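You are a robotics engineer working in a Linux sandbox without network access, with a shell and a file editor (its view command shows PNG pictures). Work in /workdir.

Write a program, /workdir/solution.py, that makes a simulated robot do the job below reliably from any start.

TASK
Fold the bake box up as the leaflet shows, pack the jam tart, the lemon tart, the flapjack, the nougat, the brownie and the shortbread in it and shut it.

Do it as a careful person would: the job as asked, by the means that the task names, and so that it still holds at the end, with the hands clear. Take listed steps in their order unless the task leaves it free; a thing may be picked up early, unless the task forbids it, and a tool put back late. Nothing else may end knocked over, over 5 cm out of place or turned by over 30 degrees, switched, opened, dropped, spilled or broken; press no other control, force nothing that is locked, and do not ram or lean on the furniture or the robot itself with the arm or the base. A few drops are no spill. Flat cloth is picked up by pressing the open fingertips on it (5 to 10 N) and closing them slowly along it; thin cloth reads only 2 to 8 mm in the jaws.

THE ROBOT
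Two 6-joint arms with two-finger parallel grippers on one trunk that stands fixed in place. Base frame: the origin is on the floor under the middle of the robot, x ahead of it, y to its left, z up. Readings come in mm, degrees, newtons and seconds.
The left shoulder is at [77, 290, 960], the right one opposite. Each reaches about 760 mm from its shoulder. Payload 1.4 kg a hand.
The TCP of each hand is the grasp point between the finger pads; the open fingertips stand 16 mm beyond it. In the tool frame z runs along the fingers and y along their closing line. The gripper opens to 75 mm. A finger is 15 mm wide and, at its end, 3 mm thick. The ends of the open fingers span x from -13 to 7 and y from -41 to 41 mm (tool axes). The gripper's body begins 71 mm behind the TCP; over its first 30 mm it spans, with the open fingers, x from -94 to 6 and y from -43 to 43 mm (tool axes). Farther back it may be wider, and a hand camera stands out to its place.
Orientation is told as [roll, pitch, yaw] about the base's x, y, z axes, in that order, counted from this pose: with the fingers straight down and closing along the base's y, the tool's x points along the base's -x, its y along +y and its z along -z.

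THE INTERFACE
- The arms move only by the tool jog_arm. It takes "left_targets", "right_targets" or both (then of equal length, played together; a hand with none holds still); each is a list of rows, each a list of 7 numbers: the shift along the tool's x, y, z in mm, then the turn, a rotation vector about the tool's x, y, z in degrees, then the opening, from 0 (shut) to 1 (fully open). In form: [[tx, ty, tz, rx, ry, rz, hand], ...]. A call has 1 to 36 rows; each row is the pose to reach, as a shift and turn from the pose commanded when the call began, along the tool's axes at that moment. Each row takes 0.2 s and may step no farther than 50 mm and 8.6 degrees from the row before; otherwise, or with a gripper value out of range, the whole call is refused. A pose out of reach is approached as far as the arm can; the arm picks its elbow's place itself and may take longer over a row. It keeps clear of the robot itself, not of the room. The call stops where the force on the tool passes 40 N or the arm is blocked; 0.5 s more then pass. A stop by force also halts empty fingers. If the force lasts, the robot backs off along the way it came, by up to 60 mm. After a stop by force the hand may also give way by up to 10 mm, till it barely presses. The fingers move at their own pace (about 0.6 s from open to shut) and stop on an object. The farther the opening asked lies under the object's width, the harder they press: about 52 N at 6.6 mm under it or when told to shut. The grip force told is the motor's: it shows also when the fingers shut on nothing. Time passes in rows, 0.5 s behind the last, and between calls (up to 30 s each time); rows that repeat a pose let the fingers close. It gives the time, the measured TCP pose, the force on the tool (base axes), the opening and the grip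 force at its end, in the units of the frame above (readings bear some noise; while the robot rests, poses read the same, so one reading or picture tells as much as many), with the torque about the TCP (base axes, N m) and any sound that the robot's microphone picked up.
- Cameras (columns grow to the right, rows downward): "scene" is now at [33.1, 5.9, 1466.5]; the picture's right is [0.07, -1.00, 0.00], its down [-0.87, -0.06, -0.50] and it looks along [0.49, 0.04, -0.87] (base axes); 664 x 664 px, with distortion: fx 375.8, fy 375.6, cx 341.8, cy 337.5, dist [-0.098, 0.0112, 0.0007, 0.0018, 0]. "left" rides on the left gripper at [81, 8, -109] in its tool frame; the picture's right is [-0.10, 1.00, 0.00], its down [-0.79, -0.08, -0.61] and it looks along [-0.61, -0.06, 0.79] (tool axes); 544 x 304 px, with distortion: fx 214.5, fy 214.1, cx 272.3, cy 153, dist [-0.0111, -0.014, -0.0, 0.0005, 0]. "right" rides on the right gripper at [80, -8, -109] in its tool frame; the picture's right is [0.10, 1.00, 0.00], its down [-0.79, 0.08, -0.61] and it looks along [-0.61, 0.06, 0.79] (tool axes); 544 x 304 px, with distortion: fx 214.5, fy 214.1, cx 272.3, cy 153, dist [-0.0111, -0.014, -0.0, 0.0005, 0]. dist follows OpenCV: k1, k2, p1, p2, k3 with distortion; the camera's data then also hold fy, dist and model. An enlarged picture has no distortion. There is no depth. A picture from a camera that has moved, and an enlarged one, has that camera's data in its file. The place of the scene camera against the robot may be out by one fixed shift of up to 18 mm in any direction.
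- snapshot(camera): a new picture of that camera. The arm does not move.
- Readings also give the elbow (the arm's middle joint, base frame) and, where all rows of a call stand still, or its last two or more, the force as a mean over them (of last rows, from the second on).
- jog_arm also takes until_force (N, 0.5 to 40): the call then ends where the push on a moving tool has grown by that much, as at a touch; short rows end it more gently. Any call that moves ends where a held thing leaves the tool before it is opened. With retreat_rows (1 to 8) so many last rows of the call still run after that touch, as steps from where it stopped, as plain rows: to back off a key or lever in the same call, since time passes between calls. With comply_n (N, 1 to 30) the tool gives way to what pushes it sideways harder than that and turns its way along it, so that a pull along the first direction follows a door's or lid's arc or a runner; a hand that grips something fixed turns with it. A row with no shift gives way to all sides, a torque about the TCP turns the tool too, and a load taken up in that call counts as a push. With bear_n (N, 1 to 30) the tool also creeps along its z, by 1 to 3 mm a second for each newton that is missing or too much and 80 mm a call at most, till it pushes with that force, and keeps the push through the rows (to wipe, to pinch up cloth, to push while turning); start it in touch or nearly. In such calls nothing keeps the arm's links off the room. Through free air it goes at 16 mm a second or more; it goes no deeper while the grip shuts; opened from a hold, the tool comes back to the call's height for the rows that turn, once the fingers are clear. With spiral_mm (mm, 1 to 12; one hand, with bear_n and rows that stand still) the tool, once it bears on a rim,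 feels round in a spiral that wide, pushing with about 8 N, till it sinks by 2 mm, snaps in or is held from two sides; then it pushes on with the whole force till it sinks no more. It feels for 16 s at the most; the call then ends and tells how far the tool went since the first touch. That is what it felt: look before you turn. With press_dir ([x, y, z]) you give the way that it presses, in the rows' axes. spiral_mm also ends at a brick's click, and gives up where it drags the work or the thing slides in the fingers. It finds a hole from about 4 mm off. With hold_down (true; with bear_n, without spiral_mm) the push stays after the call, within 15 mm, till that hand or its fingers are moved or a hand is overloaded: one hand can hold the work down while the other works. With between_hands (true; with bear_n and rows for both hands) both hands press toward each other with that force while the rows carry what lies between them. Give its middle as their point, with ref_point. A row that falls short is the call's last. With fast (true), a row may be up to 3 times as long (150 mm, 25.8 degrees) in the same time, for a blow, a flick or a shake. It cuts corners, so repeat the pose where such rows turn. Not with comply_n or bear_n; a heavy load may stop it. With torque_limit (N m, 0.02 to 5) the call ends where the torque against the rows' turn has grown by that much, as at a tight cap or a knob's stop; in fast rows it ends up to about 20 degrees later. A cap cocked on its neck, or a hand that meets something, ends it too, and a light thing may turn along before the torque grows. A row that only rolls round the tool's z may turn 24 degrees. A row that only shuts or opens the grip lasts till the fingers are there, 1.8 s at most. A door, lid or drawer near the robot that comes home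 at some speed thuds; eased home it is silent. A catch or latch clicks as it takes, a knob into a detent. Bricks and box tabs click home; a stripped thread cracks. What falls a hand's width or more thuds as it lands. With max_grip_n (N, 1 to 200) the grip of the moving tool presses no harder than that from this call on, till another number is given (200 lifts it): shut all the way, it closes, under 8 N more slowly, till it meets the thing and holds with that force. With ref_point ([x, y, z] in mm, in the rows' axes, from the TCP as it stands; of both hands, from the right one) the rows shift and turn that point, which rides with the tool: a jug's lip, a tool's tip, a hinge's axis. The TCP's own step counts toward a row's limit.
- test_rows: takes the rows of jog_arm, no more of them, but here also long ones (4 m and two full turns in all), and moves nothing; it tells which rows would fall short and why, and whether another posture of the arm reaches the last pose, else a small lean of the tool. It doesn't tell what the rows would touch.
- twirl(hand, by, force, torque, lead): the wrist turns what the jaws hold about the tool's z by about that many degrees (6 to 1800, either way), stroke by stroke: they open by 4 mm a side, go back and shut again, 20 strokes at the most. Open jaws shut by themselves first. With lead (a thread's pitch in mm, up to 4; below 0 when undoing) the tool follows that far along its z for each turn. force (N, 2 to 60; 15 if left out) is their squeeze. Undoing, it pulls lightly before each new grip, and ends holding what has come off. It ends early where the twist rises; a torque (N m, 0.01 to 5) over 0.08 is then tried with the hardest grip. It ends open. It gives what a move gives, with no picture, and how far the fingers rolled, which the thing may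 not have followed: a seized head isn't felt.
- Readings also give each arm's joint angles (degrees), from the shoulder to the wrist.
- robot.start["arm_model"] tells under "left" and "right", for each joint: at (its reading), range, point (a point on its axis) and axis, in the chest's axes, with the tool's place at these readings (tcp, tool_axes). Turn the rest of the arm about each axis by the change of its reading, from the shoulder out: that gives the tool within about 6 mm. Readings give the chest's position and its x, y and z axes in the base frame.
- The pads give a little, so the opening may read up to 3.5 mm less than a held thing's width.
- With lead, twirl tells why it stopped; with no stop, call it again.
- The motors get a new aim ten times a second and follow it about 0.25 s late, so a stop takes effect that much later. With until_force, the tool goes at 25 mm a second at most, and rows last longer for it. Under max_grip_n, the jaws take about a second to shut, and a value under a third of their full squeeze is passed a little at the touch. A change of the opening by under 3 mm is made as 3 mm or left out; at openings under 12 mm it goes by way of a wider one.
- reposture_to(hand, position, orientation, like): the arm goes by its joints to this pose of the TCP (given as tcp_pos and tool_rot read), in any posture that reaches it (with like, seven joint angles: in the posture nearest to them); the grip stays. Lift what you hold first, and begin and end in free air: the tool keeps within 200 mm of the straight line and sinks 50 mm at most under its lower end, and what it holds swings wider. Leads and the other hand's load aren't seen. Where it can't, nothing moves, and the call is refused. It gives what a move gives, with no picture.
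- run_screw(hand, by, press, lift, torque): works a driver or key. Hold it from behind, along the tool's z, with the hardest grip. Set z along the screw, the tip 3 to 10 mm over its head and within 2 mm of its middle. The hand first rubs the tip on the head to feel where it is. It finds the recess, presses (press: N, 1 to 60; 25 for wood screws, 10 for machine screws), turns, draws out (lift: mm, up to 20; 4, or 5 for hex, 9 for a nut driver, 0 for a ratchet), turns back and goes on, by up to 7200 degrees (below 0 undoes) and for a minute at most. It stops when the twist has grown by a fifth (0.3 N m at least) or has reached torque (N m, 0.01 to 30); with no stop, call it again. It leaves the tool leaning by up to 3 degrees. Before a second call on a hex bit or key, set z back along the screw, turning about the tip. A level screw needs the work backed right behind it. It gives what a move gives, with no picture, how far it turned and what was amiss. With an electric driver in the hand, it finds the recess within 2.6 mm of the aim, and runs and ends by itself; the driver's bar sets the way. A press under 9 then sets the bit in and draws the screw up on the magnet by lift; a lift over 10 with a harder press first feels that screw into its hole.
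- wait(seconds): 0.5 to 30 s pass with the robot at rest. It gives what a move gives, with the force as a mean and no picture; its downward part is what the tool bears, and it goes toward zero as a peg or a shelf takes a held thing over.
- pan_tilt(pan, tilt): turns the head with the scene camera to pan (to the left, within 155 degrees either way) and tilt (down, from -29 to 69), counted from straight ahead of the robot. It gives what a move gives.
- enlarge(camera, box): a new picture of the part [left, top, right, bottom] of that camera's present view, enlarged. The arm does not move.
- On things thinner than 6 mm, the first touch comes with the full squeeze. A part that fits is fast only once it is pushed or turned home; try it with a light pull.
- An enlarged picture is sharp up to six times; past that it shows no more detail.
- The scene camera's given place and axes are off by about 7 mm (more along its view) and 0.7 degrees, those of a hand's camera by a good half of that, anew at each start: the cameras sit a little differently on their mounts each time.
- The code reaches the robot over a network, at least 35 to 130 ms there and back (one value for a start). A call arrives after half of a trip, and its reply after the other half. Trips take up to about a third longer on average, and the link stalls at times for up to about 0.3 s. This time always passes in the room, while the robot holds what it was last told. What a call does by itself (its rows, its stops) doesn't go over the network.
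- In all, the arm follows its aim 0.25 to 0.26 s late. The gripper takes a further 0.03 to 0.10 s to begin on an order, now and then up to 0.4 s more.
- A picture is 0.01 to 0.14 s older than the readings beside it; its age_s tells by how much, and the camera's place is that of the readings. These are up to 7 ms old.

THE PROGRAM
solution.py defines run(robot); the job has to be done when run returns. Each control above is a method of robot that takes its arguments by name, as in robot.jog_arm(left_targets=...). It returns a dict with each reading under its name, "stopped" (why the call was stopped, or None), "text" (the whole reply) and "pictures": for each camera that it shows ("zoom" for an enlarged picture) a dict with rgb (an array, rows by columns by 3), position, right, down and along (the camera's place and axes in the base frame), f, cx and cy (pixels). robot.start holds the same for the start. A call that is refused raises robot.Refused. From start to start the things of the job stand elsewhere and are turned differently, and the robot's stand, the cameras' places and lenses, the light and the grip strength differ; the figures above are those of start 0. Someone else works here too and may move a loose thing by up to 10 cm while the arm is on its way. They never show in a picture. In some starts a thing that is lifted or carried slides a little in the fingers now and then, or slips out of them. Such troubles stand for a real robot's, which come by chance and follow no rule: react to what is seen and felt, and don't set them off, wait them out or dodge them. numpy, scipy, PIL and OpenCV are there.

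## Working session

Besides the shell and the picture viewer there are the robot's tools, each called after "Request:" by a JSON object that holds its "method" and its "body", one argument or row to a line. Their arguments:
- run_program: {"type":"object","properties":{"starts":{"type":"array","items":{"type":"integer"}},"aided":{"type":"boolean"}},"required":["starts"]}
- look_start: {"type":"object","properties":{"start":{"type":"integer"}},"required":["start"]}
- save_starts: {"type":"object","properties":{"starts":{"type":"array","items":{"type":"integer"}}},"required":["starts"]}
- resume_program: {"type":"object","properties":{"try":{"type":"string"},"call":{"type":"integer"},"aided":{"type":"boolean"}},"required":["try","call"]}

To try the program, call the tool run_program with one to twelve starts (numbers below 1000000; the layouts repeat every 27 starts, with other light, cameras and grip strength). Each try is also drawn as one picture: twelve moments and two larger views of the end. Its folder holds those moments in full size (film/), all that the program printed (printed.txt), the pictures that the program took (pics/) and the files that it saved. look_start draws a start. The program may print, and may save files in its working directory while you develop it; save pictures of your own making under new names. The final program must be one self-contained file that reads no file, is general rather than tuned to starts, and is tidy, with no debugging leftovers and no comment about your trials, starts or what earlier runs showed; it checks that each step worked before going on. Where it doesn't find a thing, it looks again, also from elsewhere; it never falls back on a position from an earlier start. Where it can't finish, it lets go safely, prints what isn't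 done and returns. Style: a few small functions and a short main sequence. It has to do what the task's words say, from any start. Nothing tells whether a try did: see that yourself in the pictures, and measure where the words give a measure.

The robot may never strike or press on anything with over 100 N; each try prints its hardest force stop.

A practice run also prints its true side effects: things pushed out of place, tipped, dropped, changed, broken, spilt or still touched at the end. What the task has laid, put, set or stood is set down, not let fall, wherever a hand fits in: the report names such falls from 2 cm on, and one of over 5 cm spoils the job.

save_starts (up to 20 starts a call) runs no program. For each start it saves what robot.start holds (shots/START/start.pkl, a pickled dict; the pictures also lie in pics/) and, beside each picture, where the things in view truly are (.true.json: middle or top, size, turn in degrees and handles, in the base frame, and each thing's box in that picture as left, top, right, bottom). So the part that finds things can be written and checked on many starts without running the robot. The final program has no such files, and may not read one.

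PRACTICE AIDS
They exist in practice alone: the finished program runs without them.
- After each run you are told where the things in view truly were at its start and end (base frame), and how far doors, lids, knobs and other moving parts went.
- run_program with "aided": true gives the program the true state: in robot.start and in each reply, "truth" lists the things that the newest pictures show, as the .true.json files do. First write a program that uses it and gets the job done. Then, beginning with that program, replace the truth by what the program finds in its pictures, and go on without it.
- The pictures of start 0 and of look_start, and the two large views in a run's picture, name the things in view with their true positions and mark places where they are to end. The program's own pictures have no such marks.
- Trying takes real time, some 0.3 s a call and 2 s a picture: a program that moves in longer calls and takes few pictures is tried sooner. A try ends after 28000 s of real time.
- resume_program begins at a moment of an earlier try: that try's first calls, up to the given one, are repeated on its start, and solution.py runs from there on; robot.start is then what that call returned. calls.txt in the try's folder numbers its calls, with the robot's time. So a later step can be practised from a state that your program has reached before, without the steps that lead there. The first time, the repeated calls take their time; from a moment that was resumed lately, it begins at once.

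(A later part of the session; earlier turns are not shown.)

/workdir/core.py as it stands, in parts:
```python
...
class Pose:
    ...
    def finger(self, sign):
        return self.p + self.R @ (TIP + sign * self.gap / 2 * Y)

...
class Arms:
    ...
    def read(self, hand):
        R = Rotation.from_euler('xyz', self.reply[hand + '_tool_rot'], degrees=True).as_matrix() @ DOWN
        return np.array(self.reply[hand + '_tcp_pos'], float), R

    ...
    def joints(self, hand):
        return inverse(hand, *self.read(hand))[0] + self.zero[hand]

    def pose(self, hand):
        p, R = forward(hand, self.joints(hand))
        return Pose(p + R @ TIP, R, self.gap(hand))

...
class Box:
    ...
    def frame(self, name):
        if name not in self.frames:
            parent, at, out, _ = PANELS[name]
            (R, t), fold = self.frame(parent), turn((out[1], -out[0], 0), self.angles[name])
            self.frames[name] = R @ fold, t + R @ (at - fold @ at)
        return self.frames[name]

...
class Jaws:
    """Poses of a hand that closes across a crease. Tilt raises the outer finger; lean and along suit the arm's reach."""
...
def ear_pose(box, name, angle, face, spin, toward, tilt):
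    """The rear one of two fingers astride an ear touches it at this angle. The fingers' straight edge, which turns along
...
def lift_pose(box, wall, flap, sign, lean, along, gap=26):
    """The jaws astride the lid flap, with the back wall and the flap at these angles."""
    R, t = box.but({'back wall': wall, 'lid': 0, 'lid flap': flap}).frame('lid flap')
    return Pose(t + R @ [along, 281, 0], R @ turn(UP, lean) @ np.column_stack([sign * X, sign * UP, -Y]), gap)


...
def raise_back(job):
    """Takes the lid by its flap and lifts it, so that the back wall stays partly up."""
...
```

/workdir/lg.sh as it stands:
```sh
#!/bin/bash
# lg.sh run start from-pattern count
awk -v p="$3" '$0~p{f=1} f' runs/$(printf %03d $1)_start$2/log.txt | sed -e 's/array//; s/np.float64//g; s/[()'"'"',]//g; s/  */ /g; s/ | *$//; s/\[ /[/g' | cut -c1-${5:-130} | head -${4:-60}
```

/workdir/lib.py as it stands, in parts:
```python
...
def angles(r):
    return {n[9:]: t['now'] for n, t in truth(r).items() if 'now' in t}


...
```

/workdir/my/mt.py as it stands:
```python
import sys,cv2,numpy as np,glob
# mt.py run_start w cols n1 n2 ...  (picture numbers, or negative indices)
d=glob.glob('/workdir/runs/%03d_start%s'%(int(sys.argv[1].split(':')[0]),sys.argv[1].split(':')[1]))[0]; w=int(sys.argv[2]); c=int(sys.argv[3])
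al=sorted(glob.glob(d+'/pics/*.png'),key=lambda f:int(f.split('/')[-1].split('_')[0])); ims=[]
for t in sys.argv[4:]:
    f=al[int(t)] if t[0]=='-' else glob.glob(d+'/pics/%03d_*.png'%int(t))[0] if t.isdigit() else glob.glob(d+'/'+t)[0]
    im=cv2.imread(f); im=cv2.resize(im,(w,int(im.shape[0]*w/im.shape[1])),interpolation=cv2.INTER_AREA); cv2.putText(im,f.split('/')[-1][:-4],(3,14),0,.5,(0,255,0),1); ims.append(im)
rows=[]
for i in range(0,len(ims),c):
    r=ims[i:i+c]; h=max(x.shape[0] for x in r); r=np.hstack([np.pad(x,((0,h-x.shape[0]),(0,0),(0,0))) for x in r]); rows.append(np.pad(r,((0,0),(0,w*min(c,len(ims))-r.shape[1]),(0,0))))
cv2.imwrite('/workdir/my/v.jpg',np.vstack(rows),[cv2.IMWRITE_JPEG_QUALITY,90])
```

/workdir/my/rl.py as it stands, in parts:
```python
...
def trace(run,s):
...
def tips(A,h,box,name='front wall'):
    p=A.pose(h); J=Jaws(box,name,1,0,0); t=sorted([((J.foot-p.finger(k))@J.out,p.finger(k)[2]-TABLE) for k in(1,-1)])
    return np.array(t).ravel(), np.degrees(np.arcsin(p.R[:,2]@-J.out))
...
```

View /workdir/my/v.jpg

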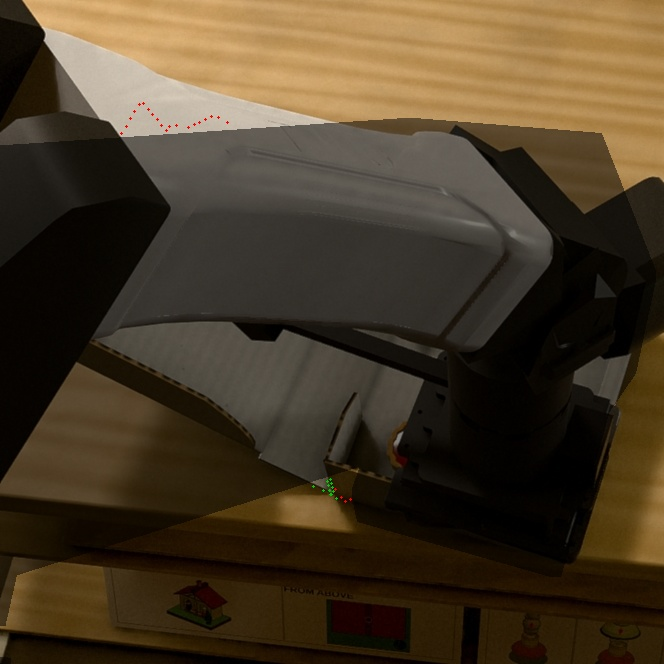

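```bash
cd /workdir; cat src/g_shut.py; ./lg.sh 81 175 '== shut' 44 150; ./lg.sh 81 175 'fold_ear..+left front' 30 130
```

```text
def lift_pose(box, wall, flap, sign, lean, along, gap=26):
    """The jaws astride the lid flap, with the back wall and the flap at these angles."""
    R, t = box.but({'back wall': wall, 'lid': 0, 'lid flap': flap}).frame('lid flap')
    return Pose(t + R @ [along, 281, 0], R @ turn(UP, lean) @ np.column_stack([sign * X, sign * UP, -Y]), gap)


def lift_work(box):
    def keys(box, *style):
        return [lift_pose(box, wall, 66, *style) for wall in (30, 0, 62)]
    return Work(box, keys, jaw_styles((-35, 0, 35)), family('lid'), pin_work(box, {(u, v): (5 - v) / 25 for v in (5, -20) for u in (0, -35, 35)}))


def raise_back(job):
    """Takes the lid by its flap and lifts it, so that the back wall stays partly up."""
    hand, style = job.stage(lift_work(job.box), 'back wall')
    rest = job.box.angles['back wall']
    start = lift_pose(job.box, rest, max(job.box.angles['lid flap'], 58), *style)
    job.hover(hand, start.shifted(-45 * start.R[:, 2]))
    job.arms.move(hand, [start.shifted(-45 * start.R[:, 2]), start] + [start.shifted(0 * UP, 1)] * 5, 12, max_grip_n=15)
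    note('  pinched', hand)
    job.arms.follow(hand, [lift_pose(job.box, wall, 66, *style, 1) for wall in np.linspace(rest, 62, 7)], 3)
    job.arms.wait(4)
    note('  lifted', hand)
    way = [lift_pose(job.box, wall, 60, *style, gap) for wall, gap in [(42, 1), (24, 1)] + [(24, 30)] * 3]
    job.arms.move(hand, way + [way[-1].shifted(-45 * way[-1].R[:, 2])], 14)
    job.suppose('back wall', 22)
    job.survey()
    job.expect('back wall', 12)


def lid_pose(jaws, lid, gap=72, force=0):
    """The inner finger holds the lid at this angle, and the outer one is behind the back wall."""
    along = np.interp(lid, [0, 55, 66, 90], [122, 60, 53, 48])
    tip = 50 * Y + along * polar(Y, X, lid)
    return jaws(*tip[:2], -30, gap, ((130 / along + force) * polar(X, Y, min(lid + 15, 80)))[:2])


def swing_way(box, jaws):
    """The inner finger pushes the lid's end until the back wall stands. Then it wipes down the lid, so that the box does not tip."""
    way, lid = [], min(box.angles['lid'], 40)
    rest = min(box.angles['back wall'], 85 - lid)
    for wall, back, below in [(rest, 45, 28), *np.linspace((rest, 10, 28), (85 - lid, 5, 22), 10)]:
        tip = 47.2 * polar(-X, Y, wall) + 143.3 * polar(-X, Y, wall + lid) - [back, below, 0]
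        way.append(jaws(tip[0], max(tip[1], 12), -30, np.clip(2 * tip[1] - 20, 6, 72)))
    return way + [lid_pose(jaws, lid) for lid in np.linspace(5, 55, 11)]


def shut_work(box):
    def rear_keys(box, *style):
        jaws = Jaws(box, 'back wall', *style)
        return swing_way(box, jaws)[::5] + [lid_pose(jaws, 90)]

    def front_keys(box, *style):
        jaws = Jaws(box, 'front wall', *style)
        return [jaws(-6, 36, -30, 72), jaws(14, 56, -10, 72), jaws(25, 95, -22, 72)]
    return Work(box, rear_keys, jaw_styles((-20, 0, 20)), PANELS, Work(box, front_keys, jaw_styles((-20, 0, 20)), PANELS))


def shut(job):
    """One hand swings the lid over and holds it; the other props the box, then bends the lid flap in and presses the lid home."""
    arms = job.arms
    rear, style, front_style = job.plan(shut_work(job.box), 'back wall', 'lid')
    front = other(rear)
    ahead = Jaws(job.box, 'front wall', *front_style)
    job.hover(front, ahead(-80, 16, -30, 72, finger=1))
    behind = Jaws(job.box, 'back wall', *style)
    arms.follow(front, [ahead(-80, 16, -30, 72, finger=1), ahead(-68, 10, -30, 72, finger=1)], 2)
    arms.move(front, [ahead(-68, 0, -30, 72, (0, force), finger=1) for force in (0, 12)], 10)
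    arms.travel(rear, swing_way(job.box, behind)[0], job.box.height() + 70)
    arms.move(rear, swing_way(job.box, behind), 10)
    zoom(job, 'swung')
    arms.move(front, [ahead(-68, 0, -30, 72, finger=1), ahead(-30, 50, -26, 72), ahead(-36, 57, -10, 72)], 10)
    lag = arms.follow(rear, [lid_pose(behind, lid, gap) for lid, gap in ((58, 72), (62, 72), (65, 64), (65, 58))], 4)
    zoom(job, 'held')
    tuck = [ahead(inward, 57, -10, 72, (force, 0)) for inward, force in ((-20, 0), (-10, 1), (0, 2), (9, 3), (14, 3), (14, 3))]
    arms.follow(front, tuck, 4)
    zoom(job, 'tucked')
    lag = arms.follow(rear, [lid_pose(behind, lid, 58, 2) for lid in (69, 73)], 12, lag)
    note('  half')
    arms.move(front, [tuck[3]], 4)
    arms.follow(rear, [lid_pose(behind, lid, 58, 2) for lid in (77, 81, 83, 83)], 12, lag)
    zoom(job, 'lowered')
    arms.move(front, [ahead(-15, 60, -14, 72), ahead(-15, 100, -22, 72), ahead(22, 100, -22, 72)], 12)
    zoom(job, 'out')
    arms.move(front, [ahead(22, 50, -22, 72, (0, force)) for force in (3, 3, 8, 8, 16, 16, 16)], 8)
    arms.wait(20)
    arms.move(rear, [lid_pose(behind, 90, 72).shifted(height * UP) for height in (10, 50)], 10)
    arms.move(front, [ahead(22, 50, -22, 72), ahead(22, 100, -22, 72)], 8)
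    job.box = job.box.but({name: 90 for name in family('back wall') + EARS})
    job.survey()
    zoom(job, 'end')
    job.expect('lid', 175 - job.box.angles['back wall'])
2057 #902 04:45 == shut
2057 #902 plan -17 -> 25 [0. 40. 40.] left right side 1 0
2074 #906 slid | [364 137 5 0] g 2.4 f 18
2083 #912 s76 0.83 [-1 0 0] !BW=26 !LID=0 !LF=59
2083 #912 plan 25 left 1 0 0 -1 0 0
 TEXT stopped in row 25 left hand: the force on the tool passed its limit at 44 N the readings are from after the stop; the commanded pose is now the 
2107 #920 STOP stopped in row 25 left hand: the force on the tool passed its limit at 44 N the reading | IW 99 LID 78 LF 60 [362 130 8 0] g 72.0 f 0
2107 #920 TROUBLE the left arm was stopped: stopped in row 25 left hand: the force on the tool passed its limit at 44 N the readings are from after th
2120 #930 s77 0.85 [0 1 0] BW=15 LID=39 | LBE 86 LID 40 BW 14 LF 53 [368 133 5 0] 
2120 #930 04:46 == shut
2120 #930 plan 25 left 1 0 0 -1 0 0
2147 #939 swung | LID 90 BW 17 LF 137 [368 130 5 0] 
2153 #943 STOP stopped in row 1 left hand: the held thing left the tool; the commanded pose is now the | LID 95 BW 2 LF 142 [372 98 5 0] g 62.4 f 2
2155 #945 STOP stopped in row 2 left hand: the held thing left the tool; the commanded pose is now the | LID 93 LF 146 [373 91 5 0] g 57.2 f 2
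2156 #947 held
2161 #954 tucked
2163 #956 half | LID 96 BW -0 
2167 #962 lowered
2169 #964 out
2212 #975 s78 0.77 [1 3 0] BW=10 LID=53 | LID 52 BW 9 LF 89 
2212 #976 end
2212 #976 TROUBLE the lid does not stay folded
2220 #982 s79 0.87 [0 2 0] BW=11 LID=50
2220 #982 04:49 == shut
2220 #982 plan 25 left 1 0 0 -1 0 0
2246 #991 swung | LID 101 BW 0 LF 125 
2252 #995 STOP stopped in row 1 left hand: the held thing left the tool; the commanded pose is now the | LID 92 LF 138 [381 51 4 0] g 62.4 f 1
2254 #998 held | LF 143 
2260 #1005 tucked
2261 #1007 half | LID 95 LF 147 
2265 #1013 lowered
2268 #1015 out
2310 #1026 s80 0.54 [1 41 1] !BW=91 !LID=89 !LF=80 | LID 54 BW 9 LF 90 
2316 #1031 s81 0.77 [1 -2 1] BW=8 LID=55
2316 #1032 end
2316 #1032 TROUBLE the lid does not stay folded
2324 #1038 s82 0.85 [0 1 0] BW=11 LID=52 !LBE=94
2324 #1038 04:52 == shut
2324 #1038 plan 25 left 1 0 0 -1 0 0
2351 #1047 swung | LID 102 BW -0 LF 125 [382 46 4 0] 
2356 #1051 STOP stopped in row 1 left hand: the held thing left the tool; the commanded pose is now the | LID 93 BW 2 LF 138 [390 11 5 0] g 62.8 f 1
2358 #1054 held | BW -0 LF 144 [390 8 4 0] 
2363 #1061 tucked | LID 95 
2365 #1063 half | LF 147 
629 #262 04:16 == fold_ear left front ear
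629 #262 plan -4 -> 19 [20. -60. 0.] left left side -1 0
647 #266 slid | LS 89 [399 120 -18 1] g 2.8 f 13
654 #272 s21 0.96 [0 0 0] | LS 87 
654 #272 plan 18 right 0 1 0 0 -40 160 330 0
682 #282 swept | LFE 108 LS 92 
 TEXT stopped in row 5 right hand: the held thing left the tool; the commanded pose is now the measured one
684 #283 STOP stopped in row 5 right hand: the held thing left the tool; the commanded pose is now the | LFE 70 [401 124 -19 0] g 
700 #293 s22 0.96 [0 1 1] LFE=65 | LFE 62 LS 87 
700 #293 plan 19 right 0 1 0 0 40 160 30 0
730 #303 swept | LFE 105 LS 92 [401 127 -19 0] 
748 #311 s23 0.96 [1 1 0] LFE=65 | LFE 62 LS 85 
748 #311 plan 19 right 0 1 0 0 40 160 30 0
777 #321 swept | LFE 108 LS 91 [397 131 -21 0] 
795 #329 s24 0.96 [1 0 0] LFE=65 | LFE 63 LS 86 
795 #329 TROUBLE the left front ear does not stay folded
800 #335 s25 0.96 [0 0 0] LFE=65
800 #335 04:19 == fold_ear left front ear
800 #335 plan 17 right 0 1 0 0 40 160 30 0
830 #345 swept | LFE 107 LS 92 
848 #353 s26 0.96 [0 0 0] LFE=66 | LFE 63 LS 85 
848 #353 plan 15 right 0 1 0 0 40 160 30 0
878 #363 swept | LFE 108 LS 92 [395 135 -23 0] 
896 #371 s27 0.96 [0 0 1] LFE=66 | LFE 63 LS 86 
896 #371 plan 11 -> 19 [0. 0. 10.] left left side -1 0
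912 #375 slid | LS 89 [394 136 -13 1] g 2.4 f 13
920 #381 s28 0.96 [0 0 0] | LS 87 
920 #381 plan 19 right 0 1 0 0 40 160 30 0
948 #391 swept | LFE 106 LS 92 [391 139 -14 0] 
966 #399 s29 0.96 [0 1 0] LFE=66 | LFE 63 LS 86 
```

```bash
cd /workdir; cat src/e_fold.py | sed -n 1,135p; ./lg.sh 81 175 '#399' 12 130; ./lg.sh 81 175 'fold_flap..+wing' 26 110; grep -n "class Jaws" -A22 src/d_plan.py; ls runs/081_start175/pics | tail -42 | head -12 | tr '\n' ' '
```

```text
PRESS = 25
FLAPS = {'left side': 47.2, 'right side': 47.2, 'wall top': 50.6, 'left lid wing': 38, 'right lid wing': 38, 'lid flap': 38}


def flap_work(box, name, failed=()):
    def keys(box, *style):
        jaws = Jaws(box, name, *style)
        return [jaws(20, CARD, -3, 75), jaws(60 if name in SIDES else 30, CARD, 38, 25)]
    styles = jaw_styles((-30, 0, 30) if name in SIDES else (-16, 0, 16))
    return Work(box, keys, {style: cost + 4 * failed.count(style) for style, cost in styles.items()}, family(name))


def nip_stroke(arms, hand, jaws, depth, length, rest, top):
    """One fingertip pins the card down while the other nips the flap's edge, and the hand tilts to lift it."""
    span, height = polar(X, Y, rest)[:2] * length
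    arms.move(hand, [jaws(depth, CARD, -2.5, span + depth, (0, PRESS), squeeze=13, share=0.3)] * 5, max_grip_n=12)
    if arms.gap(hand) < span + depth - 11:
        return
    inside = arms.gap(hand) - span

    def chord(tilt):
        run, rise = polar(X, Y, tilt)[:2] * inside
        return run + np.sqrt(max(length ** 2 - (rise + height) ** 2, 400))
    steps = [(-2.5, 0.2), (-2.5, 0.1), (-2, 0), (-1, 0), (0, 0), (1, 0), (2.5, 0)] if rest < 8 else [(-1, 0.1), (1, 0)]
    steps += [(tilt, 0) for tilt in np.r_[np.arange(4, top, 3.5), [top] * 12]]
    arms.move(hand, [jaws(depth, CARD, tilt, chord(tilt), (0, PRESS), squeeze=8, share=share) for tilt, share in steps])
    note('  stroke %.1f/%.1f chord %.1f' % (inside, depth, chord(top)), hand)
    arms.move(hand, [jaws(depth, CARD, top / 2, min(75, chord(top) + 10), (0, 14)), jaws(depth, CARD, 0, 75, (0, 7))], 12)


def overfold(arms, hand, jaws, depth, length):
    """Shuts the jaws on a raised flap, folds it far past upright and presses it down, as the card springs back by almost half."""
    arms.move(hand, [jaws(depth, CARD, 0, gap, (0, 20)) for gap in np.r_[np.arange(72, depth + 4, -4), [depth + 4] * 2]], max_grip_n=10)
    if arms.gap(hand) > depth + 9:
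        arms.move(hand, [jaws(depth, CARD, 0, 75, (0, 7))], 12)
        return False
    way = [jaws(depth, CARD, tilt, (depth * np.sin(np.radians(angle)) + 2) / np.cos(np.radians(angle - 90 - tilt)), (0, 22), share=0.3)
           for angle, tilt in [(88 + tilt, tilt) for tilt in range(4, 37, 4)] + [(angle, 36) for angle in range(128, 149, 4)]]
    radius = 0.62 * depth
    press = [jaws(*(radius * polar(-X, Y, angle) + 3 * Y)[:2], tilt, way[-1].gap, (0, load), finger=1)
             for angle, tilt, load in ((144, 28, 17), (149, 15, 34), (141, 33, 5))]
    firm = bool(radius > 0.6 * length)
    arms.move(hand, way, max_grip_n=20)
    note('  tilted', hand)
    arms.move(hand, press[:2] if firm else way[-1:], max_grip_n=20)
    arms.wait(5 if firm else 1)
    note('  over %.1f %s' % (way[-1].gap, arms.reply[hand + '_force']), hand)
    arms.move(hand, press[2:] * firm + [jaws(depth, CARD, 30, depth + 8, (0, 6)), jaws(depth, CARD, 15, 72, (0, 4)), jaws(depth, 8, 0, 75)], 14)
    return True


def land(job, hand, jaws, depth, gap=75):
    """Sets the inner fingertip down on the card, with the outer one beyond the flap's edge."""
    job.hover(hand, jaws(depth, 40, -2.5, gap))
    job.arms.move(hand, [jaws(depth, height, -2.5, gap) for height in (40, 22, 9, 4, -1, -1)]
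                  + [jaws(depth, CARD, -2.5, gap, (0, 22), share=0.3)] * 2, 12)


def fold_flap(job, name, wanted):
    """Folds a flap with one hand until it rests at the wanted angle."""
    length, locked, presses, failed = FLAPS[name], 36 if wanted > 60 else 90, 0, []
    for _ in range(12):
        if job.box.bend(name) >= wanted - 2 * max(0, presses - 2):
            return
        hand, style = job.stage(flap_work(job.box, name, failed), name)
        rest, jaws = job.box.bend(name), Jaws(job.box, name, *style)
        depth = min(68 - length * np.cos(np.radians(rest)), 30 if rest < locked or name == 'wall top' else 1.27 * length)
        land(job, hand, jaws, depth)
        if rest < locked:
            nip_stroke(job.arms, hand, jaws, depth, length, rest, 26 if rest < 8 else 36)
            job.suppose(name, rest + 15)
        elif overfold(job.arms, hand, jaws, depth, length):
            job.suppose(name, 80)
            presses += 1
        else:
            locked = min(rest + 4, 55)
        job.survey()
        failed += [style] * bool(job.box.bend(name) < rest + 3)
    raise Trouble(f'the {name} does not stay up')


def ear_pose(box, name, angle, face, spin, toward, tilt):
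    """The rear one of two fingers astride an ear touches it at this angle. The fingers' straight edge, which turns along
    by the share spin, and their lean are told as angles of the ear."""
    def heading(a):
        return np.degrees(np.arctan2(*polar(out, inward, a)[1::-1]))
    crease, out, inward = box.crease(name)
    along = np.cross(out, inward)
    crease = crease + along * (TABLE + 14 - crease[2]) / along[2]
    edge = face + spin * np.clip(angle, 0, 70)
    R = aim(heading(toward), tilt, heading(edge) + 180 - heading(toward))
    rear = np.sign(R[:, 1] @ polar(out, inward, edge + (90 if face > 45 else -90)))
    finger = (HAND[FINGER_SIDE == rear] - TIP) @ R.T
    ray, push = polar(out, inward, angle), polar(out, inward, angle + 90)
    push = unit(push * [1, 1, 0])
    low, high = (np.max(finger[finger[:, 2] < height] @ push) for height in (8, 40))
    tip = crease + 42 * ray - (high + CARD / 2) * push
    pose = Pose([*tip[:2], TABLE + 13 + 34 * max(0, rear * R[2, 1])], R, 34, push * np.clip(angle / 100, 0, 1.3), TIP + 17 * rear * Y)
    pose.overhang, pose.clear = high - low, pose.shifted(-19 * push)
    return pose


def ear_work(box, name):
    """Pushed high up, an ear tips its side over and jams on the floor, so the fingertip has to lead."""
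    def keys(box, *style):
        return [ear_pose(box, name, min(box.angles[name], 0), *style).clear, ear_pose(box, name, 70, *style), ear_pose(box, name, 148, *style)]
    turns = [(180, 0), (180, 0.6), (150, 0), (120, 0), (90, 0.5), (0, 1), (20, 1)]
    walls, leans = box.balls(), [(0, 0)] + list(itertools.product(range(0, 360, 30), (12, 24, 36)))
    styles = {style: 0.2 * ear_pose(box, name, 148, *style).overhang + 0.15 * style[3] + 2 * style[1]
              for style in (a + b for a in turns for b in leans)
              if max(ear_pose(box, name, angle, *style).overhang for angle in (5, 30, 55)) < 2 and room_round(keys(box, *style)[0].shifted(25 * UP), walls) > 7}
    pins = {(u, v): abs(v) / 90 for v in (0, 100, -115, 160, 215) for u in (-40, 40)}
    return Work(box, keys, styles, [name], pin_work(box, pins))


def fold_ear(job, name):
    """Sweeps an ear round until it rests square to its side."""
    for peak in (152, 160, 166):
        if job.box.angles[name] > 76:
            return
        hand, style = job.stage(ear_work(job.box, name), name)
        way = [ear_pose(job.box, name, angle, *style) for angle in np.linspace(job.box.angles[name], peak, 14)]
        job.hover(hand, way[0].clear)
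        job.arms.move(hand, [way[0].clear, way[0].clear] + way[:-1], 14)
        job.arms.follow(hand, way[-2:] + [copy.copy(way[-1])], 2)
        job.arms.wait(6)
        note('  swept')
        back = [ear_pose(job.box, name, angle, *style).shifted(0 * UP) for angle in np.linspace(peak, 65, 7)]
        job.arms.move(hand, back + [back[-1].shifted(55 * UP)], 14)
        job.suppose(name, 70)
        job.survey()
    job.expect(name, 74)

966 #399 s29 0.96 [0 1 0] LFE=66 | LFE 63 LS 86 
966 #399 TROUBLE the left front ear does not stay folded
971 #405 s30 0.96 [0 1 0] LFE=66
971 #405 04:23 == fold_ear left front ear
971 #405 plan 19 right 0 1 0 0 40 160 30 0
1001 #415 swept | LFE 106 LS 92 
1019 #423 s31 0.96 [0 1 0] LFE=66 | LFE 63 LS 86 
1019 #423 plan 19 right 0 1 0 0 40 160 30 0
1048 #433 swept | LFE 107 LS 92 [389 142 -16 0] 
1050 #434 STOP stopped in row 5 right hand: the held thing left the tool; the commanded pose is now the | LFE 72 [391 145 -16 0] g
1068 #444 s32 0.95 [0 1 0] LFE=67 | LFE 64 LS 87 
1068 #444 plan 16 right 0 1 180 12 -40 160 30 0
1480 #624 04:34 == fold_flap right lid wing 86
1480 #624 plan 25 left -1 0 0 None
1498 #629 stroke 29.6/30.0 chord 62.3 | RLW 15 g 54.8 f 0
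1508 #635 s46 0.89 [0 1 0] RLW=16
1508 #635 plan 25 left -1 0 0 None
1526 #640 STOP stopped in row 17 left hand: the held thing left the tool; the commanded pose is now the | RLW 
1530 #642 stroke 27.8/30.0 chord 49.7 | [367 120 -5 0] g 41.6 f 0
1543 #649 s47 0.88 [0 1 0] RLW=40
1543 #649 plan 25 left 1 0 0 None
1560 #654 tilted | RLW 141 g 23.6 f 0
1568 #656 over 24.3 [3.4 0.3 24.8] | RLW 155 g 23.2 f 0
1579 #662 s48 0.88 [0 2 0] RLW=87 | RLW 91 [364 119 -5 0] 
1579 #662 04:36 == fold_flap left lid wing 86
1579 #662 plan 16 left -1 0 0 None
1596 #667 stroke 29.2/30.0 chord 62.0 | LLW 49 g 58.4 f 8
1606 #673 s49 0.87 [0 1 1] LLW=24 | LLW 23 
1606 #673 plan 17 left -1 0 0 None
1623 #678 stroke 29.8/30.0 chord 44.1 | LLW 106 [361 120 -4 0] g 36.8 f 0
1633 #684 s50 0.87 [0 1 0] LLW=59 | LLW 58 
1633 #684 plan 17 left -1 0 0 None
1649 #689 tilted | LLW 145 g 28.4 f 0
1656 #691 over 29.7 [-1.8 0.1 29.5] | LLW 155 g 30.0 f 0
1666 #697 s51 0.88 [-1 2 0] LLW=93 | LLW 90 
1666 #697 04:38 == fold_flap lid flap 45
1666 #697 plan 25 left 1 0 0 None
1681 #702 stroke 30.4/30.0 chord 62.9 | LF 17 [361 123 -4 0] g 56.0 f 0
3:class Jaws:
4-    """Poses of a hand that closes across a crease. Tilt raises the outer finger; lean and along suit the arm's reach."""
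5-
6-    def __init__(self, box, name, sign, lean, along):
7-        crease, self.out, _ = box.crease(name)
8-        self.sign, self.across = sign, np.cross(self.out, UP)
9-        self.foot = np.array([*crease[:2], TABLE]) + along * self.across
10-        self.level = turn(self.out, lean) @ np.column_stack([-sign * self.across, sign * self.out, -UP])
11-        self.sideways = self.across * (self.level[:, 2] @ self.across) / self.level[2, 2]
12-
13-    def __call__(self, inward, height, tilt, gap, push=(0, 0), finger=-1, squeeze=0.0, share=0.0):
14-        """The inner (-1) or outer (1) fingertip lies so far inward of the crease and so high, and pushes (inward, down)."""
15-        pose = Pose(self.foot - inward * self.out + height * (UP + self.sideways), turn(self.across, tilt) @ self.level,
16-                    gap - squeeze, -push[0] * self.out - push[1] * UP, TIP + finger * self.sign * gap / 2 * Y)
17-        pose.point = pose.point - finger * share * gap * self.out
18-        return pose
19-
20-
21-def jaw_styles(alongs, leans=(-20, -10, 0, 10, 20)):
22-    return {(sign, lean, along): 0.4 * abs(lean) + 0.04 * abs(along) for sign in (1, -1) for lean in leans for along in alongs}
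23-
24-
25-def room_round(pose, balls):
905_zoom.json 905_zoom.png 906_zoom.json 906_zoom.png 909_right.json 909_right.png 920_zoom.json 920_zoom.png 926_zoom.json 926_zoom.png 927_zoom.json 927_zoom.png 
```

```bash
cd /workdir; ./lg.sh 81 175 '#444' 8 110; ./lg.sh 81 175 'raise_back' 8 130; ls runs/081_start175/film; grep -n -E "^ *(918|919|920|921) " runs/081_start175/calls.txt | cut -c1-200; cd my; python3 - <<'E'
from rl import *
for n,name,A,box,true,food in trace(81,175):
    if 912<=n<=923 and name=='jog_arm':
        t,tilt=tips(A,'left',box,'back wall'); print(n,t.round(),round(tilt),{k:round(box.angles[k]) for k in ('back wall','lid','lid flap','left back ear','right back ear','left lid wing','right lid wing','left side','right side')},A.reply['left_force'],true)
    if 277<=n<=282 and name=='jog_arm':
        p=A.pose('right'); R,t=box.frame('base'); print(n,[((p.finger(k)-t)@R).round() for k in(1,-1)],(p.R[:,0]@R).round(2),A.reply['right_force'],A.joints('right').round())
        b=box
for a in (110,152): p=ear_pose(b,'left front ear',a,0,1,0,0); R,t=b.frame('base'); print(a,[((p.finger(k)-t)@R).round() for k in(1,-1)],(p.R[:,0]@R).round(2))
E
cd ..; python3 my/mt.py 81:175 440 3 906 920 926
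```

```text
1068 #444 s32 0.95 [0 1 0] LFE=67 | LFE 64 LS 87 
1068 #444 plan 16 right 0 1 180 12 -40 160 30 0
1097 #454 swept | LFE 125 LS 89 
1115 #462 s33 0.96 [0 0 0] LFE=76 | LFE 73 LS 87 
1115 #462 04:27 == fold_flap wall top 38
1115 #462 plan 24 left -1 0 16 None
1132 #467 stroke 18.2/17.4 chord 66.3 | IW 16 WT 25 g 64.0 f 9
1141 #473 s34 0.96 [0 1 0] WT=9 | IW 2 WT 8 
1711 #719 04:39 == raise_back
1711 #719 plan 21 left -1 10 0 0 5 60 30
1730 #725 pinched | LF 56 [363 128 -4 0] g 2.4 f 17
1743 #733 lifted | LS 88 LID 44 LF 52 g 2.4 f 17
1762 #741 s54 0.84 [-1 0 0] !BW=27 !LID=0 !LF=59 | LBE 83 LID 23 BW 10 
1762 #741 04:40 == pack jam tart
1762 #742 food55 sh[2 1 -1] no[1 -1 -3] fl[1 0 0] le[3 -1 0] ja[3 -1 0] br[0 1 -89]
1762 #742 picks [21 right]
00_0s.png
01_43s.png
02_129s.png
03_212s.png
04_336s.png
05_527s.png
06_810s.png
07_1010s.png
08_1248s.png
09_1541s.png
10_2107s.png
11_2420s.png
918:918 2095.8 s jog_arm
919:919 2101.3 s jog_arm
920:920 2106.7 s jog_arm
921:921 2107.9 s jog_arm
278 [array([-50., -80.,  12.]), array([-39., -48.,   9.])] [ 0.9 -0.3  0. ] [-1.4, -4.6, 1.5] [ 58.  61.  62.  62.   0. -84.]
279 [array([-50., -80.,  12.]), array([-39., -48.,   9.])] [ 0.9 -0.3  0. ] [-1.9, -5.2, 0.8] [ 58.  61.  62.  62.   0. -84.]
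280 [array([-50., -81.,  13.]), array([-38., -49.,   9.])] [ 0.9 -0.3  0. ] [-0.5, -1.5, 2.9] [ 58.  64.  57.  67.  -0. -83.]
281 [array([-50., -81.,  13.]), array([-38., -49.,   8.])] [ 0.9 -0.3  0. ] [-1.3, -4.9, 2.7] [ 58.  64.  57.  67.  -1. -83.]
913 [-326.  252. -257.  258.] 15 {'back wall': 9, 'lid': 22, 'lid flap': 51, 'left back ear': 83, 'right back ear': 89, 'left lid wing': 90, 'right lid wing': 91, 'left side': 89, 'right side': 90} [1.0, 0.8, 0.4] [364. 137.   5.   0.]
915 [-326.  252. -257.  258.] 15 {'back wall': 9, 'lid': 22, 'lid flap': 51, 'left back ear': 83, 'right back ear': 89, 'left lid wing': 90, 'right lid wing': 91, 'left side': 89, 'right side': 90} [1.2, 0.9, 1.0] [364. 137.   5.   0.]
916 [-326.  252. -257.  258.] 15 {'back wall': 9, 'lid': 22, 'lid flap': 51, 'left back ear': 83, 'right back ear': 89, 'left lid wing': 90, 'right lid wing': 91, 'left side': 89, 'right side': 90} [-0.1, 0.5, 0.5] [364. 137.   5.   0.]
917 [-326.  252. -257.  258.] 15 {'back wall': 9, 'lid': 22, 'lid flap': 51, 'left back ear': 83, 'right back ear': 89, 'left lid wing': 90, 'right lid wing': 91, 'left side': 89, 'right side': 90} [-0.5, 0.7, 0.5] [364. 137.   5.   0.]
918 [-278.   16. -216.   52.] 30 {'back wall': 9, 'lid': 22, 'lid flap': 51, 'left back ear': 83, 'right back ear': 89, 'left lid wing': 90, 'right lid wing': 91, 'left side': 89, 'right side': 90} [0.6, 1.1, 0.7] [364. 137.   5.   0.]
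919 [-141.  117.  -78.  153.] 29 {'back wall': 9, 'lid': 50, 'lid flap': 51, 'left back ear': 83, 'right back ear': 89, 'left lid wing': 90, 'right lid wing': 91, 'left side': 89, 'right side': 90} [1.8, 2.1, -0.6] [364. 134.   5.   0.]
920 [-21. 120.  36. 163.] 37 {'back wall': 9, 'lid': 78, 'lid flap': 60, 'left back ear': 83, 'right back ear': 89, 'left lid wing': 90, 'right lid wing': 91, 'left side': 89, 'right side': 90} [0.1, 0.3, 1.8] [362. 130.   8.   0.]
921 [-24. 115.  37. 160.] 37 {'back wall': 9, 'lid': 80, 'lid flap': 64, 'left back ear': 83, 'right back ear': 89, 'left lid wing': 90, 'right lid wing': 91, 'left side': 89, 'right side': 90} [-1.5, 0.6, 1.9] [362. 130.   8.   0.]
922 [-24. 115.  37. 160.] 37 {'back wall': 9, 'lid': 80, 'lid flap': 64, 'left back ear': 83, 'right back ear': 89, 'left lid wing': 90, 'right lid wing': 91, 'left side': 89, 'right side': 90} [-0.8, 1.5, 1.2] [362. 130.   8.   0.]
923 [-331.  254. -261.  256.] 12 {'back wall': 9, 'lid': 80, 'lid flap': 64, 'left back ear': 86, 'right back ear': 89, 'left lid wing': 90, 'right lid wing': 91, 'left side': 89, 'right side': 90} [-0.2, 0.6, -0.8] [368. 133.   5.   0.]
110 [array([-45., -78.,  12.]), array([-33., -46.,  12.])] [ 0.9 -0.3  0. ]
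152 [array([-45., -50.,  12.]), array([-33., -18.,  12.])] [ 0.9 -0.3  0. ]
```

View /workdir/my/v.jpg

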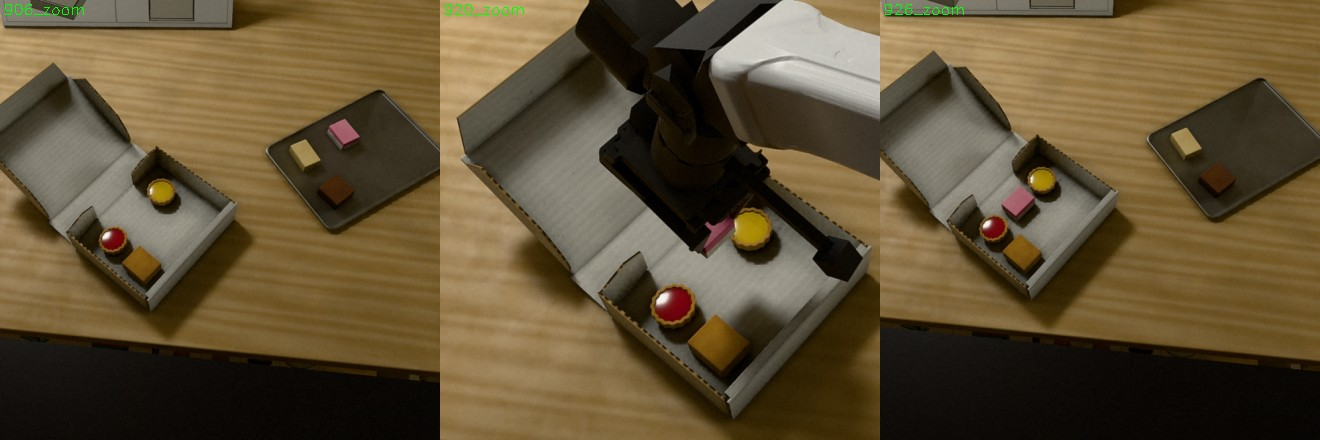

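```bash
cd /workdir/my; cat > rb.py <<'E'
from rl import *
for run in map(int,sys.argv[1:]):
  for d in sorted(glob.glob('../runs/%03d_*'%run)):
    s=int(d.split('start')[1]); L=open(d+'/log.txt').read(); ns={}
    for k in ('lifted','swung','held'):
        m=re.search(r'#(\d+) +'+k,L)
        if m: ns[int(m[1])]=k[:2]
    m=re.search(r'#(\d+) \S+ == pack',L)
    if m: ns[int(m[1])]='rest'
    m=re.search(r"== raise_back.*?plan -?\d+ (left|right) \((.*?)\)",L,re.S)
    if not m: continue
    h,style=m[1],eval(m[2]); o=[]
    for n,name,A,box,true,food in trace(run,s):
        if n in ns:
            o.append('%s %2.0f %2.0f'%(ns[n],box.angles['back wall'],box.angles['lid']))
            if ns[n]=='li':
                p=A.pose(h).point; J=Jaws(box,'back wall',1,0,0); q=lift_pose(box,62,66,*style).point
                o+=['r %.0f a %.0f'%(np.hypot((x-J.foot)@J.out,x[2]-TABLE),np.degrees(np.arctan2(x[2]-TABLE,(x-J.foot)@J.out))) for x in (p,)]+['LF %.0f g %.0f'%(box.angles['lid flap'],A.gap(h))]
    print(s,'|'.join(o))
E
python3 rb.py 76 79 81; cat ../src/b_box.py | head -40
```

```text
104 li -3 12|r 196 a 67|LF 58 g 3|rest 24  1|sw 90 52|he 90 63
107 li -6 15|r 194 a 66|LF 58 g 3|rest 23  5|sw 90 56|he 90 66
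127 li -0 12|r 197 a 67|LF 60 g 2|rest 23 -0|sw 90 53|he 90 63
132 li -5 14|r 195 a 67|LF 58 g 3|rest 24  3|sw 90 55|he 90 65
38 li -6 15|r 196 a 66|LF 58 g 3|rest 22  5|sw 90 51|he 90 62
47 li -7 16|r 194 a 67|LF 59 g 2|rest 22  5|sw 90 55|he 90 67
57 li -6 14|r 195 a 66|LF 57 g 3|rest 24  5|sw 90 55|he 90 64
59 li -6 21|r 201 a 66|LF 73 g 0|rest 16  7|sw 90 57|he 90 68
86 li -7 16|r 194 a 66|LF 58 g 3|rest 23  5|sw 90 57|he 90 67
90 li -5 26|r 198 a 66|LF 74 g 0|rest 10 14|sw  9 60|he  9 59
96 li -0 12|r 198 a 66|LF 62 g 2|rest 22 -0|sw 90 56|he 90 68
135 li -5 15|r 196 a 65|LF 61 g 3|rest 22  4|sw 90 55|he 90 65
136 li 55 13|r 194 a 66|LF 59 g 3|rest 24  4|sw 90 53|he 90 63
139 li -0  0|r 195 a 66|LF 60 g 3|rest 23 -0
141 li -6 16|r 193 a 67|LF 56 g 2|rest 23  6|sw 90 52|he 90 64
142 li 56 11|r 196 a 66|LF 60 g 3|rest 23 -0
143 li -1 10|r 198 a 66|LF 60 g 3|rest 24 -0|sw 90 53|he 90 66
145 li -1 11|r 196 a 66|LF 60 g 3|rest 23 -0|sw 90 55|he 90 66
147 li 56 11|r 196 a 66|LF 61 g 2|rest 23 -0
151 li -6 13|r 192 a 67|LF 57 g 3|rest 24  4|sw 90 52|he 90 65
153 li -5 14|r 194 a 66|LF 58 g 3|rest 23  4|sw 91 58|he 91 70
156 li -3 12|r 196 a 67|LF 62 g 2|rest 23 -0|sw 90 54|he 90 66
160 li -0 11|r 196 a 65|LF 61 g 2|rest 23 -0|sw 90 55|he 90 66
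164 li -5 14|r 194 a 66|LF 59 g 2|rest 22  3|sw 90 53|he 90 63
165 li -0  6|r 197 a 66|LF 58 g 3|rest 22  6
171 li -2 11|r 196 a 66|LF 59 g 3|rest 24 -0|sw 90 61|he 90 70
175 li -0 44|r 189 a 66|LF 52 g 2|rest 10 23|sw 17 90|he  2 93
176 li -1 12|r 196 a 66|LF 60 g 3|rest 23  0|sw 90 53|he 90 64
179 li 56 11|r 196 a 66|LF 60 g 3|rest 24 -0|sw 90 57|he 90 67
181 li 56 11|r 195 a 66|LF 60 g 3|rest 23 -0|sw 90 54|he 90 63
183 li -0 11|r 195 a 66|LF 60 g 3|rest 24 -0|sw 90 58|he 90 67
184 li -6 14|r 191 a 67|LF 57 g 3|rest 24  5|sw 90 54|he 90 65
185 li -6 14|r 193 a 67|LF 57 g 3|rest 24  4
186 li 55 13|r 194 a 66|LF 58 g 3|rest 23  2|sw 90 57|he 90 66
188 li -6 15|r 195 a 66|LF 59 g 2|rest 22  4|sw 90 54|he 90 65

def mirrored(points):
    return points + [(-u, v) for u, v in points[::-1]]


def die_line():
    """The panels of the flat blank (u to its right, v toward its lid): parent, point on the crease, way out, outline."""
    panels = {
        'base': (None, (0, 0), (0, 0), mirrored([(91.5, -76.5), (91.5, 76.5)])),
        'front wall': ('base', (0, -76.5), (0, -1), mirrored([(91.5, -123.7), (91.5, -76.5)])),
        'wall top': ('front wall', (0, -123.7), (0, -1), mirrored([(87.5, -130.4), (87.5, -123.7)])),
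        'inner wall': ('wall top', (0, -130.4), (0, -1),
                       mirrored([(32, -174.3), (35, -177.5), (64, -177.5), (67, -174.3), (85, -174.3), (87.5, -130.4)])),
        'back wall': ('base', (0, 76.5), (0, 1), mirrored([(91.5, 76.5), (91.5, 123.7)])),
        'lid': ('back wall', (0, 123.7), (0, 1), mirrored([(88, 123.7), (88, 267)])),
        'lid flap': ('lid', (0, 267), (0, 1), mirrored([(81, 267), (72, 305)]))}
    for side, s in (('left', -1), ('right', 1)):
        for name, parent, at, out, outline in (
                ('side', 'base', (91.5, 0), (1, 0), [(91.5, -73.3), (138.7, -73.3), (138.7, 73.3), (91.5, 73.3)]),
                ('front ear', side + ' side', (115.7, -73.3), (0, -1),
                 [(94.5, -132), (126, -132), (137, -111), (137, -73.3), (94.5, -73.3)]),
                ('back ear', side + ' side', (115.7, 73.3), (0, 1),
                 [(94.5, 73.3), (137, 73.3), (137, 107), (127, 126.5), (94.5, 126.5)]),
                ('lid wing', 'lid', (88, 207), (1, 0),
                 [(88, 128), (95, 130), (103, 135), (115, 151), (126, 172), (126, 245), (88, 260)])):
            panels[side + ' ' + name] = (parent, (s * at[0], at[1]), (s * out[0], out[1]), [(s * u, v) for u, v in outline[::s]])
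    return {name: (parent, np.array([*at, 0.0]), np.array([*out, 0.0]), np.array(outline, float))
            for name, (parent, at, out, outline) in panels.items()}


PANELS = die_line()
SIDES, EARS, WINGS = ([name for name in PANELS if name.endswith(kind)] for kind in ('side', 'ear', 'wing'))


class Box:
    """The blank's place (x, y, yaw) on the table and the angle of each crease."""

    def __init__(self, place, angles=None):
        self.place = np.array(place, float)
        self.angles = {name: 0.0 for name in PANELS} | (angles or {})
```

```bash
cd /workdir/my; cat > rb2.py <<'E'
from rl import *
o=[]
for run in map(int,sys.argv[1:]):
  for d in sorted(glob.glob('../runs/%03d_*'%run)):
    s=int(d.split('start')[1]); L=open(d+'/log.txt').read()
    m=re.search(r'#(\d+) \S+ == raise_back',L); m2=re.search(r'#(\d+) \S+ == pack',L)
    if not m or not m2: continue
    for n,name,A,box,true,food in trace(run,s):
        if n==int(m[1]): a=box.angles.copy()
        if n==int(m2[1]): b=box.angles; o.append((min(a['left back ear'],a['right back ear']),'%d: L %.0f>%.0f/%.0f R %.0f>%.0f/%.0f lid %.0f'%(s,a['left back ear'],b['left back ear'],a['left side'],a['right back ear'],b['right back ear'],a['right side'],b['lid']))); break
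print('\n'.join(x for _,x in sorted(o)[:18]), [x[-2:] for _,x in sorted(o)[18:]])
E
python3 rb2.py 76 79 81; cd ..; cat src/d_plan.py | sed -n 24,110p
```

```text
175: L 75>83/90 R 89>89/90 lid 23
165: L 92>92/91 R 80>81/90 lid 6
139: L 91>91/90 R 81>81/92 lid -0
90: L 89>89/89 R 82>82/90 lid 14
38: L 83>86/90 R 87>87/90 lid 5
160: L 90>90/90 R 83>83/91 lid -0
179: L 83>87/91 R 87>87/89 lid -0
132: L 87>87/90 R 83>84/90 lid 3
141: L 90>90/91 R 84>84/90 lid 6
183: L 85>86/90 R 86>87/89 lid -0
104: L 87>87/90 R 85>85/90 lid 1
127: L 90>90/90 R 85>86/89 lid -0
186: L 90>90/89 R 86>87/90 lid 2
156: L 90>90/90 R 86>87/91 lid -0
185: L 87>87/90 R 90>90/90 lid 4
151: L 89>89/89 R 87>87/90 lid 4
136: L 88>88/90 R 87>87/90 lid 4
107: L 87>87/90 R 92>92/90 lid 5 ['-0', ' 0', ' 3', ' 5', ' 4', '-0', ' 4', '-0', '-0', '-0', ' 5', ' 7', ' 5', '-0', ' 5', '-0', ' 4']

def room_round(pose, balls):
    """How far the hand keeps from these balls, and its body from what may lie on the table."""
    hull = pose.hull()
    return min(clearance(np.c_[hull, np.full(len(hull), -1.5)], balls), hull[FINGER_SIDE == 0, 2].min() - TABLE - 22)


BULK = np.array([[-44, 0, -166, 60], [-44, 0, -86, 62], [88, 0, -118, 28], [-15, 0, -15, 35]])


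class Work:
    """A hand's piece of work: its key poses in each style, the styles' costs, and the other hand's work that helps with it."""

    def __init__(self, box, keys, styles, touched, helper=None, hands=HANDS, berth=10):
        home = box.but(place=(0, 0, 0))
        walls, ways = home.balls(touched), [keys(home, *style) for style in styles]
        room = np.array([min(room_round(pose, walls) for pose in way) for way in ways])
        self.keys, self.styles, self.helper, self.hands = keys, list(styles), helper, hands
        self.costs = np.array(list(styles.values())) + 2 * np.maximum(0, berth - room)
        self.p, self.R = np.array([[x.p for x in way] for way in ways]), np.array([[x.R for x in way] for way in ways])
        self.bulk = np.array([[[*(x.p + x.R @ ball[:3]), ball[3]] for x in way for ball in BULK] for way in ways])
        if helper:
            self.apart = np.array([[clearance(mine, theirs) for theirs in helper.bulk] for mine in self.bulk])

    def scores(self, hand, places):
        """How well the hand can work in each style with the box at each of the places, leaving room for the other hand."""
        Z = turn(UP, places[:, 2])[:, None, None]
        p = (Z @ self.p[..., None])[..., 0] + places[:, None, None] * [1, 1, 0]
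        scores = np.minimum(leeway(hand, p, Z @ self.R).min(-1), 25) - self.costs
        if self.helper:
            pairs = np.minimum(self.helper.scores(other(hand), places)[:, None], (self.apart - 15) / 1.5 - self.helper.costs)
            scores = np.minimum(scores, pairs.max(2) + 4) + 0.01 * scores
        return scores


def pin_pose(box, spot, yaw, tilt):
    """Both fingertips press the box down at the spot (u, v)."""
    return Pose(box.at(*spot, CARD), aim(box.place[2] + yaw, tilt, 0), 70, -23 * UP)


def pin_work(box, spots):
    """The ways to pin the box at one of the spots, each of which has its cost."""
    styles = {(spot, yaw, tilt): cost + 0.12 * abs(tilt) for spot, cost in spots.items() for yaw in range(0, 360, 30)
              for tilt in (0, 15, 30, 42, -20) if abs(spot[0]) + 35 * abs(np.sin(np.radians(yaw))) < 80}
    return Work(box, lambda *style: [pin_pose(*style)], styles, (), berth=16)


def best_plan(work, box, hand, scores):
    """The plan (score, hand, style, the other hand's style) for the best of the styles, with the arms clear of each other."""
    style, helper = work.styles[scores.argmax()], work.helper
    if not helper:
        return scores.max(), hand, style, None
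    keys, helps, best = work.keys(box, *style), helper.scores(other(hand), box.place[None])[0], (-99, None)
    busy = arm_balls(hand, keys + [keys[1].shifted(90 * UP)])
    helps = np.minimum(helps, work.apart[scores.argmax()] / 1.5 - helper.costs)
    for i in np.argsort(-helps):
        if helps[i] <= max(best[0], -8):
            break
        room = clearance(arm_balls(other(hand), helper.keys(box, *helper.styles[i])), busy)
        best = max(best, (min(helps[i], room - 25 - helper.costs[i]), helper.styles[i]), key=lambda b: b[0])
    return min(scores.max(), best[0] + 4), hand, style, best[1]


def plan_here(work, box):
    return max((best_plan(work, box, hand, work.scores(hand, box.place[None])[0]) for hand in work.hands), key=lambda p: p[0])


def grip_work(box, sides):
    """The ways to take one of these side walls between the fingers."""
    def keys(box, side, sign, lean):
        astride = Jaws(box, side, sign, lean, 0)(-2 - 0.35 * (90 - box.angles[side]), 22, 0, 38, finger=0)
        return [astride, astride.shifted(0 * UP, 0)]
    styles = {(side, sign, lean): 0.15 * abs(lean) for side in sides for sign in (1, -1) for lean in (-30, -15, 0, 15, 30)}
    return Work(box, keys, styles, [name for side in sides for name in family(side)])


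def push_work(box):
    """The ways to push the flat blank straight at its centre of weight, with both fingertips on the table against an edge."""
    def keys(box, heading, roll, tilt):
        yaw = box.place[2] + heading
        ahead, R = polar(X, Y, yaw), aim(yaw, tilt, roll)
        corner = max(([-8, 0, 15.5], [5, 0, 15.5]), key=lambda point: R @ point @ (0.2 * ahead - UP))
        spot = box.at(*{0: (-138, 55), 90: (0, -175), 180: (138, 55), 270: (0, 305)}[heading])
        return [Pose(spot - away * ahead, R, 70, force * ahead - 5 * UP, np.array(corner)) for away, force in ((18, 0), (0, 2))]
    styles = {(heading, roll, tilt): 0.1 * abs(tilt) for heading in range(0, 360, 90) for roll in (0, 180) for tilt in range(-36, 37, 12)}
    return Work(box, keys, styles, (), berth=0)
```

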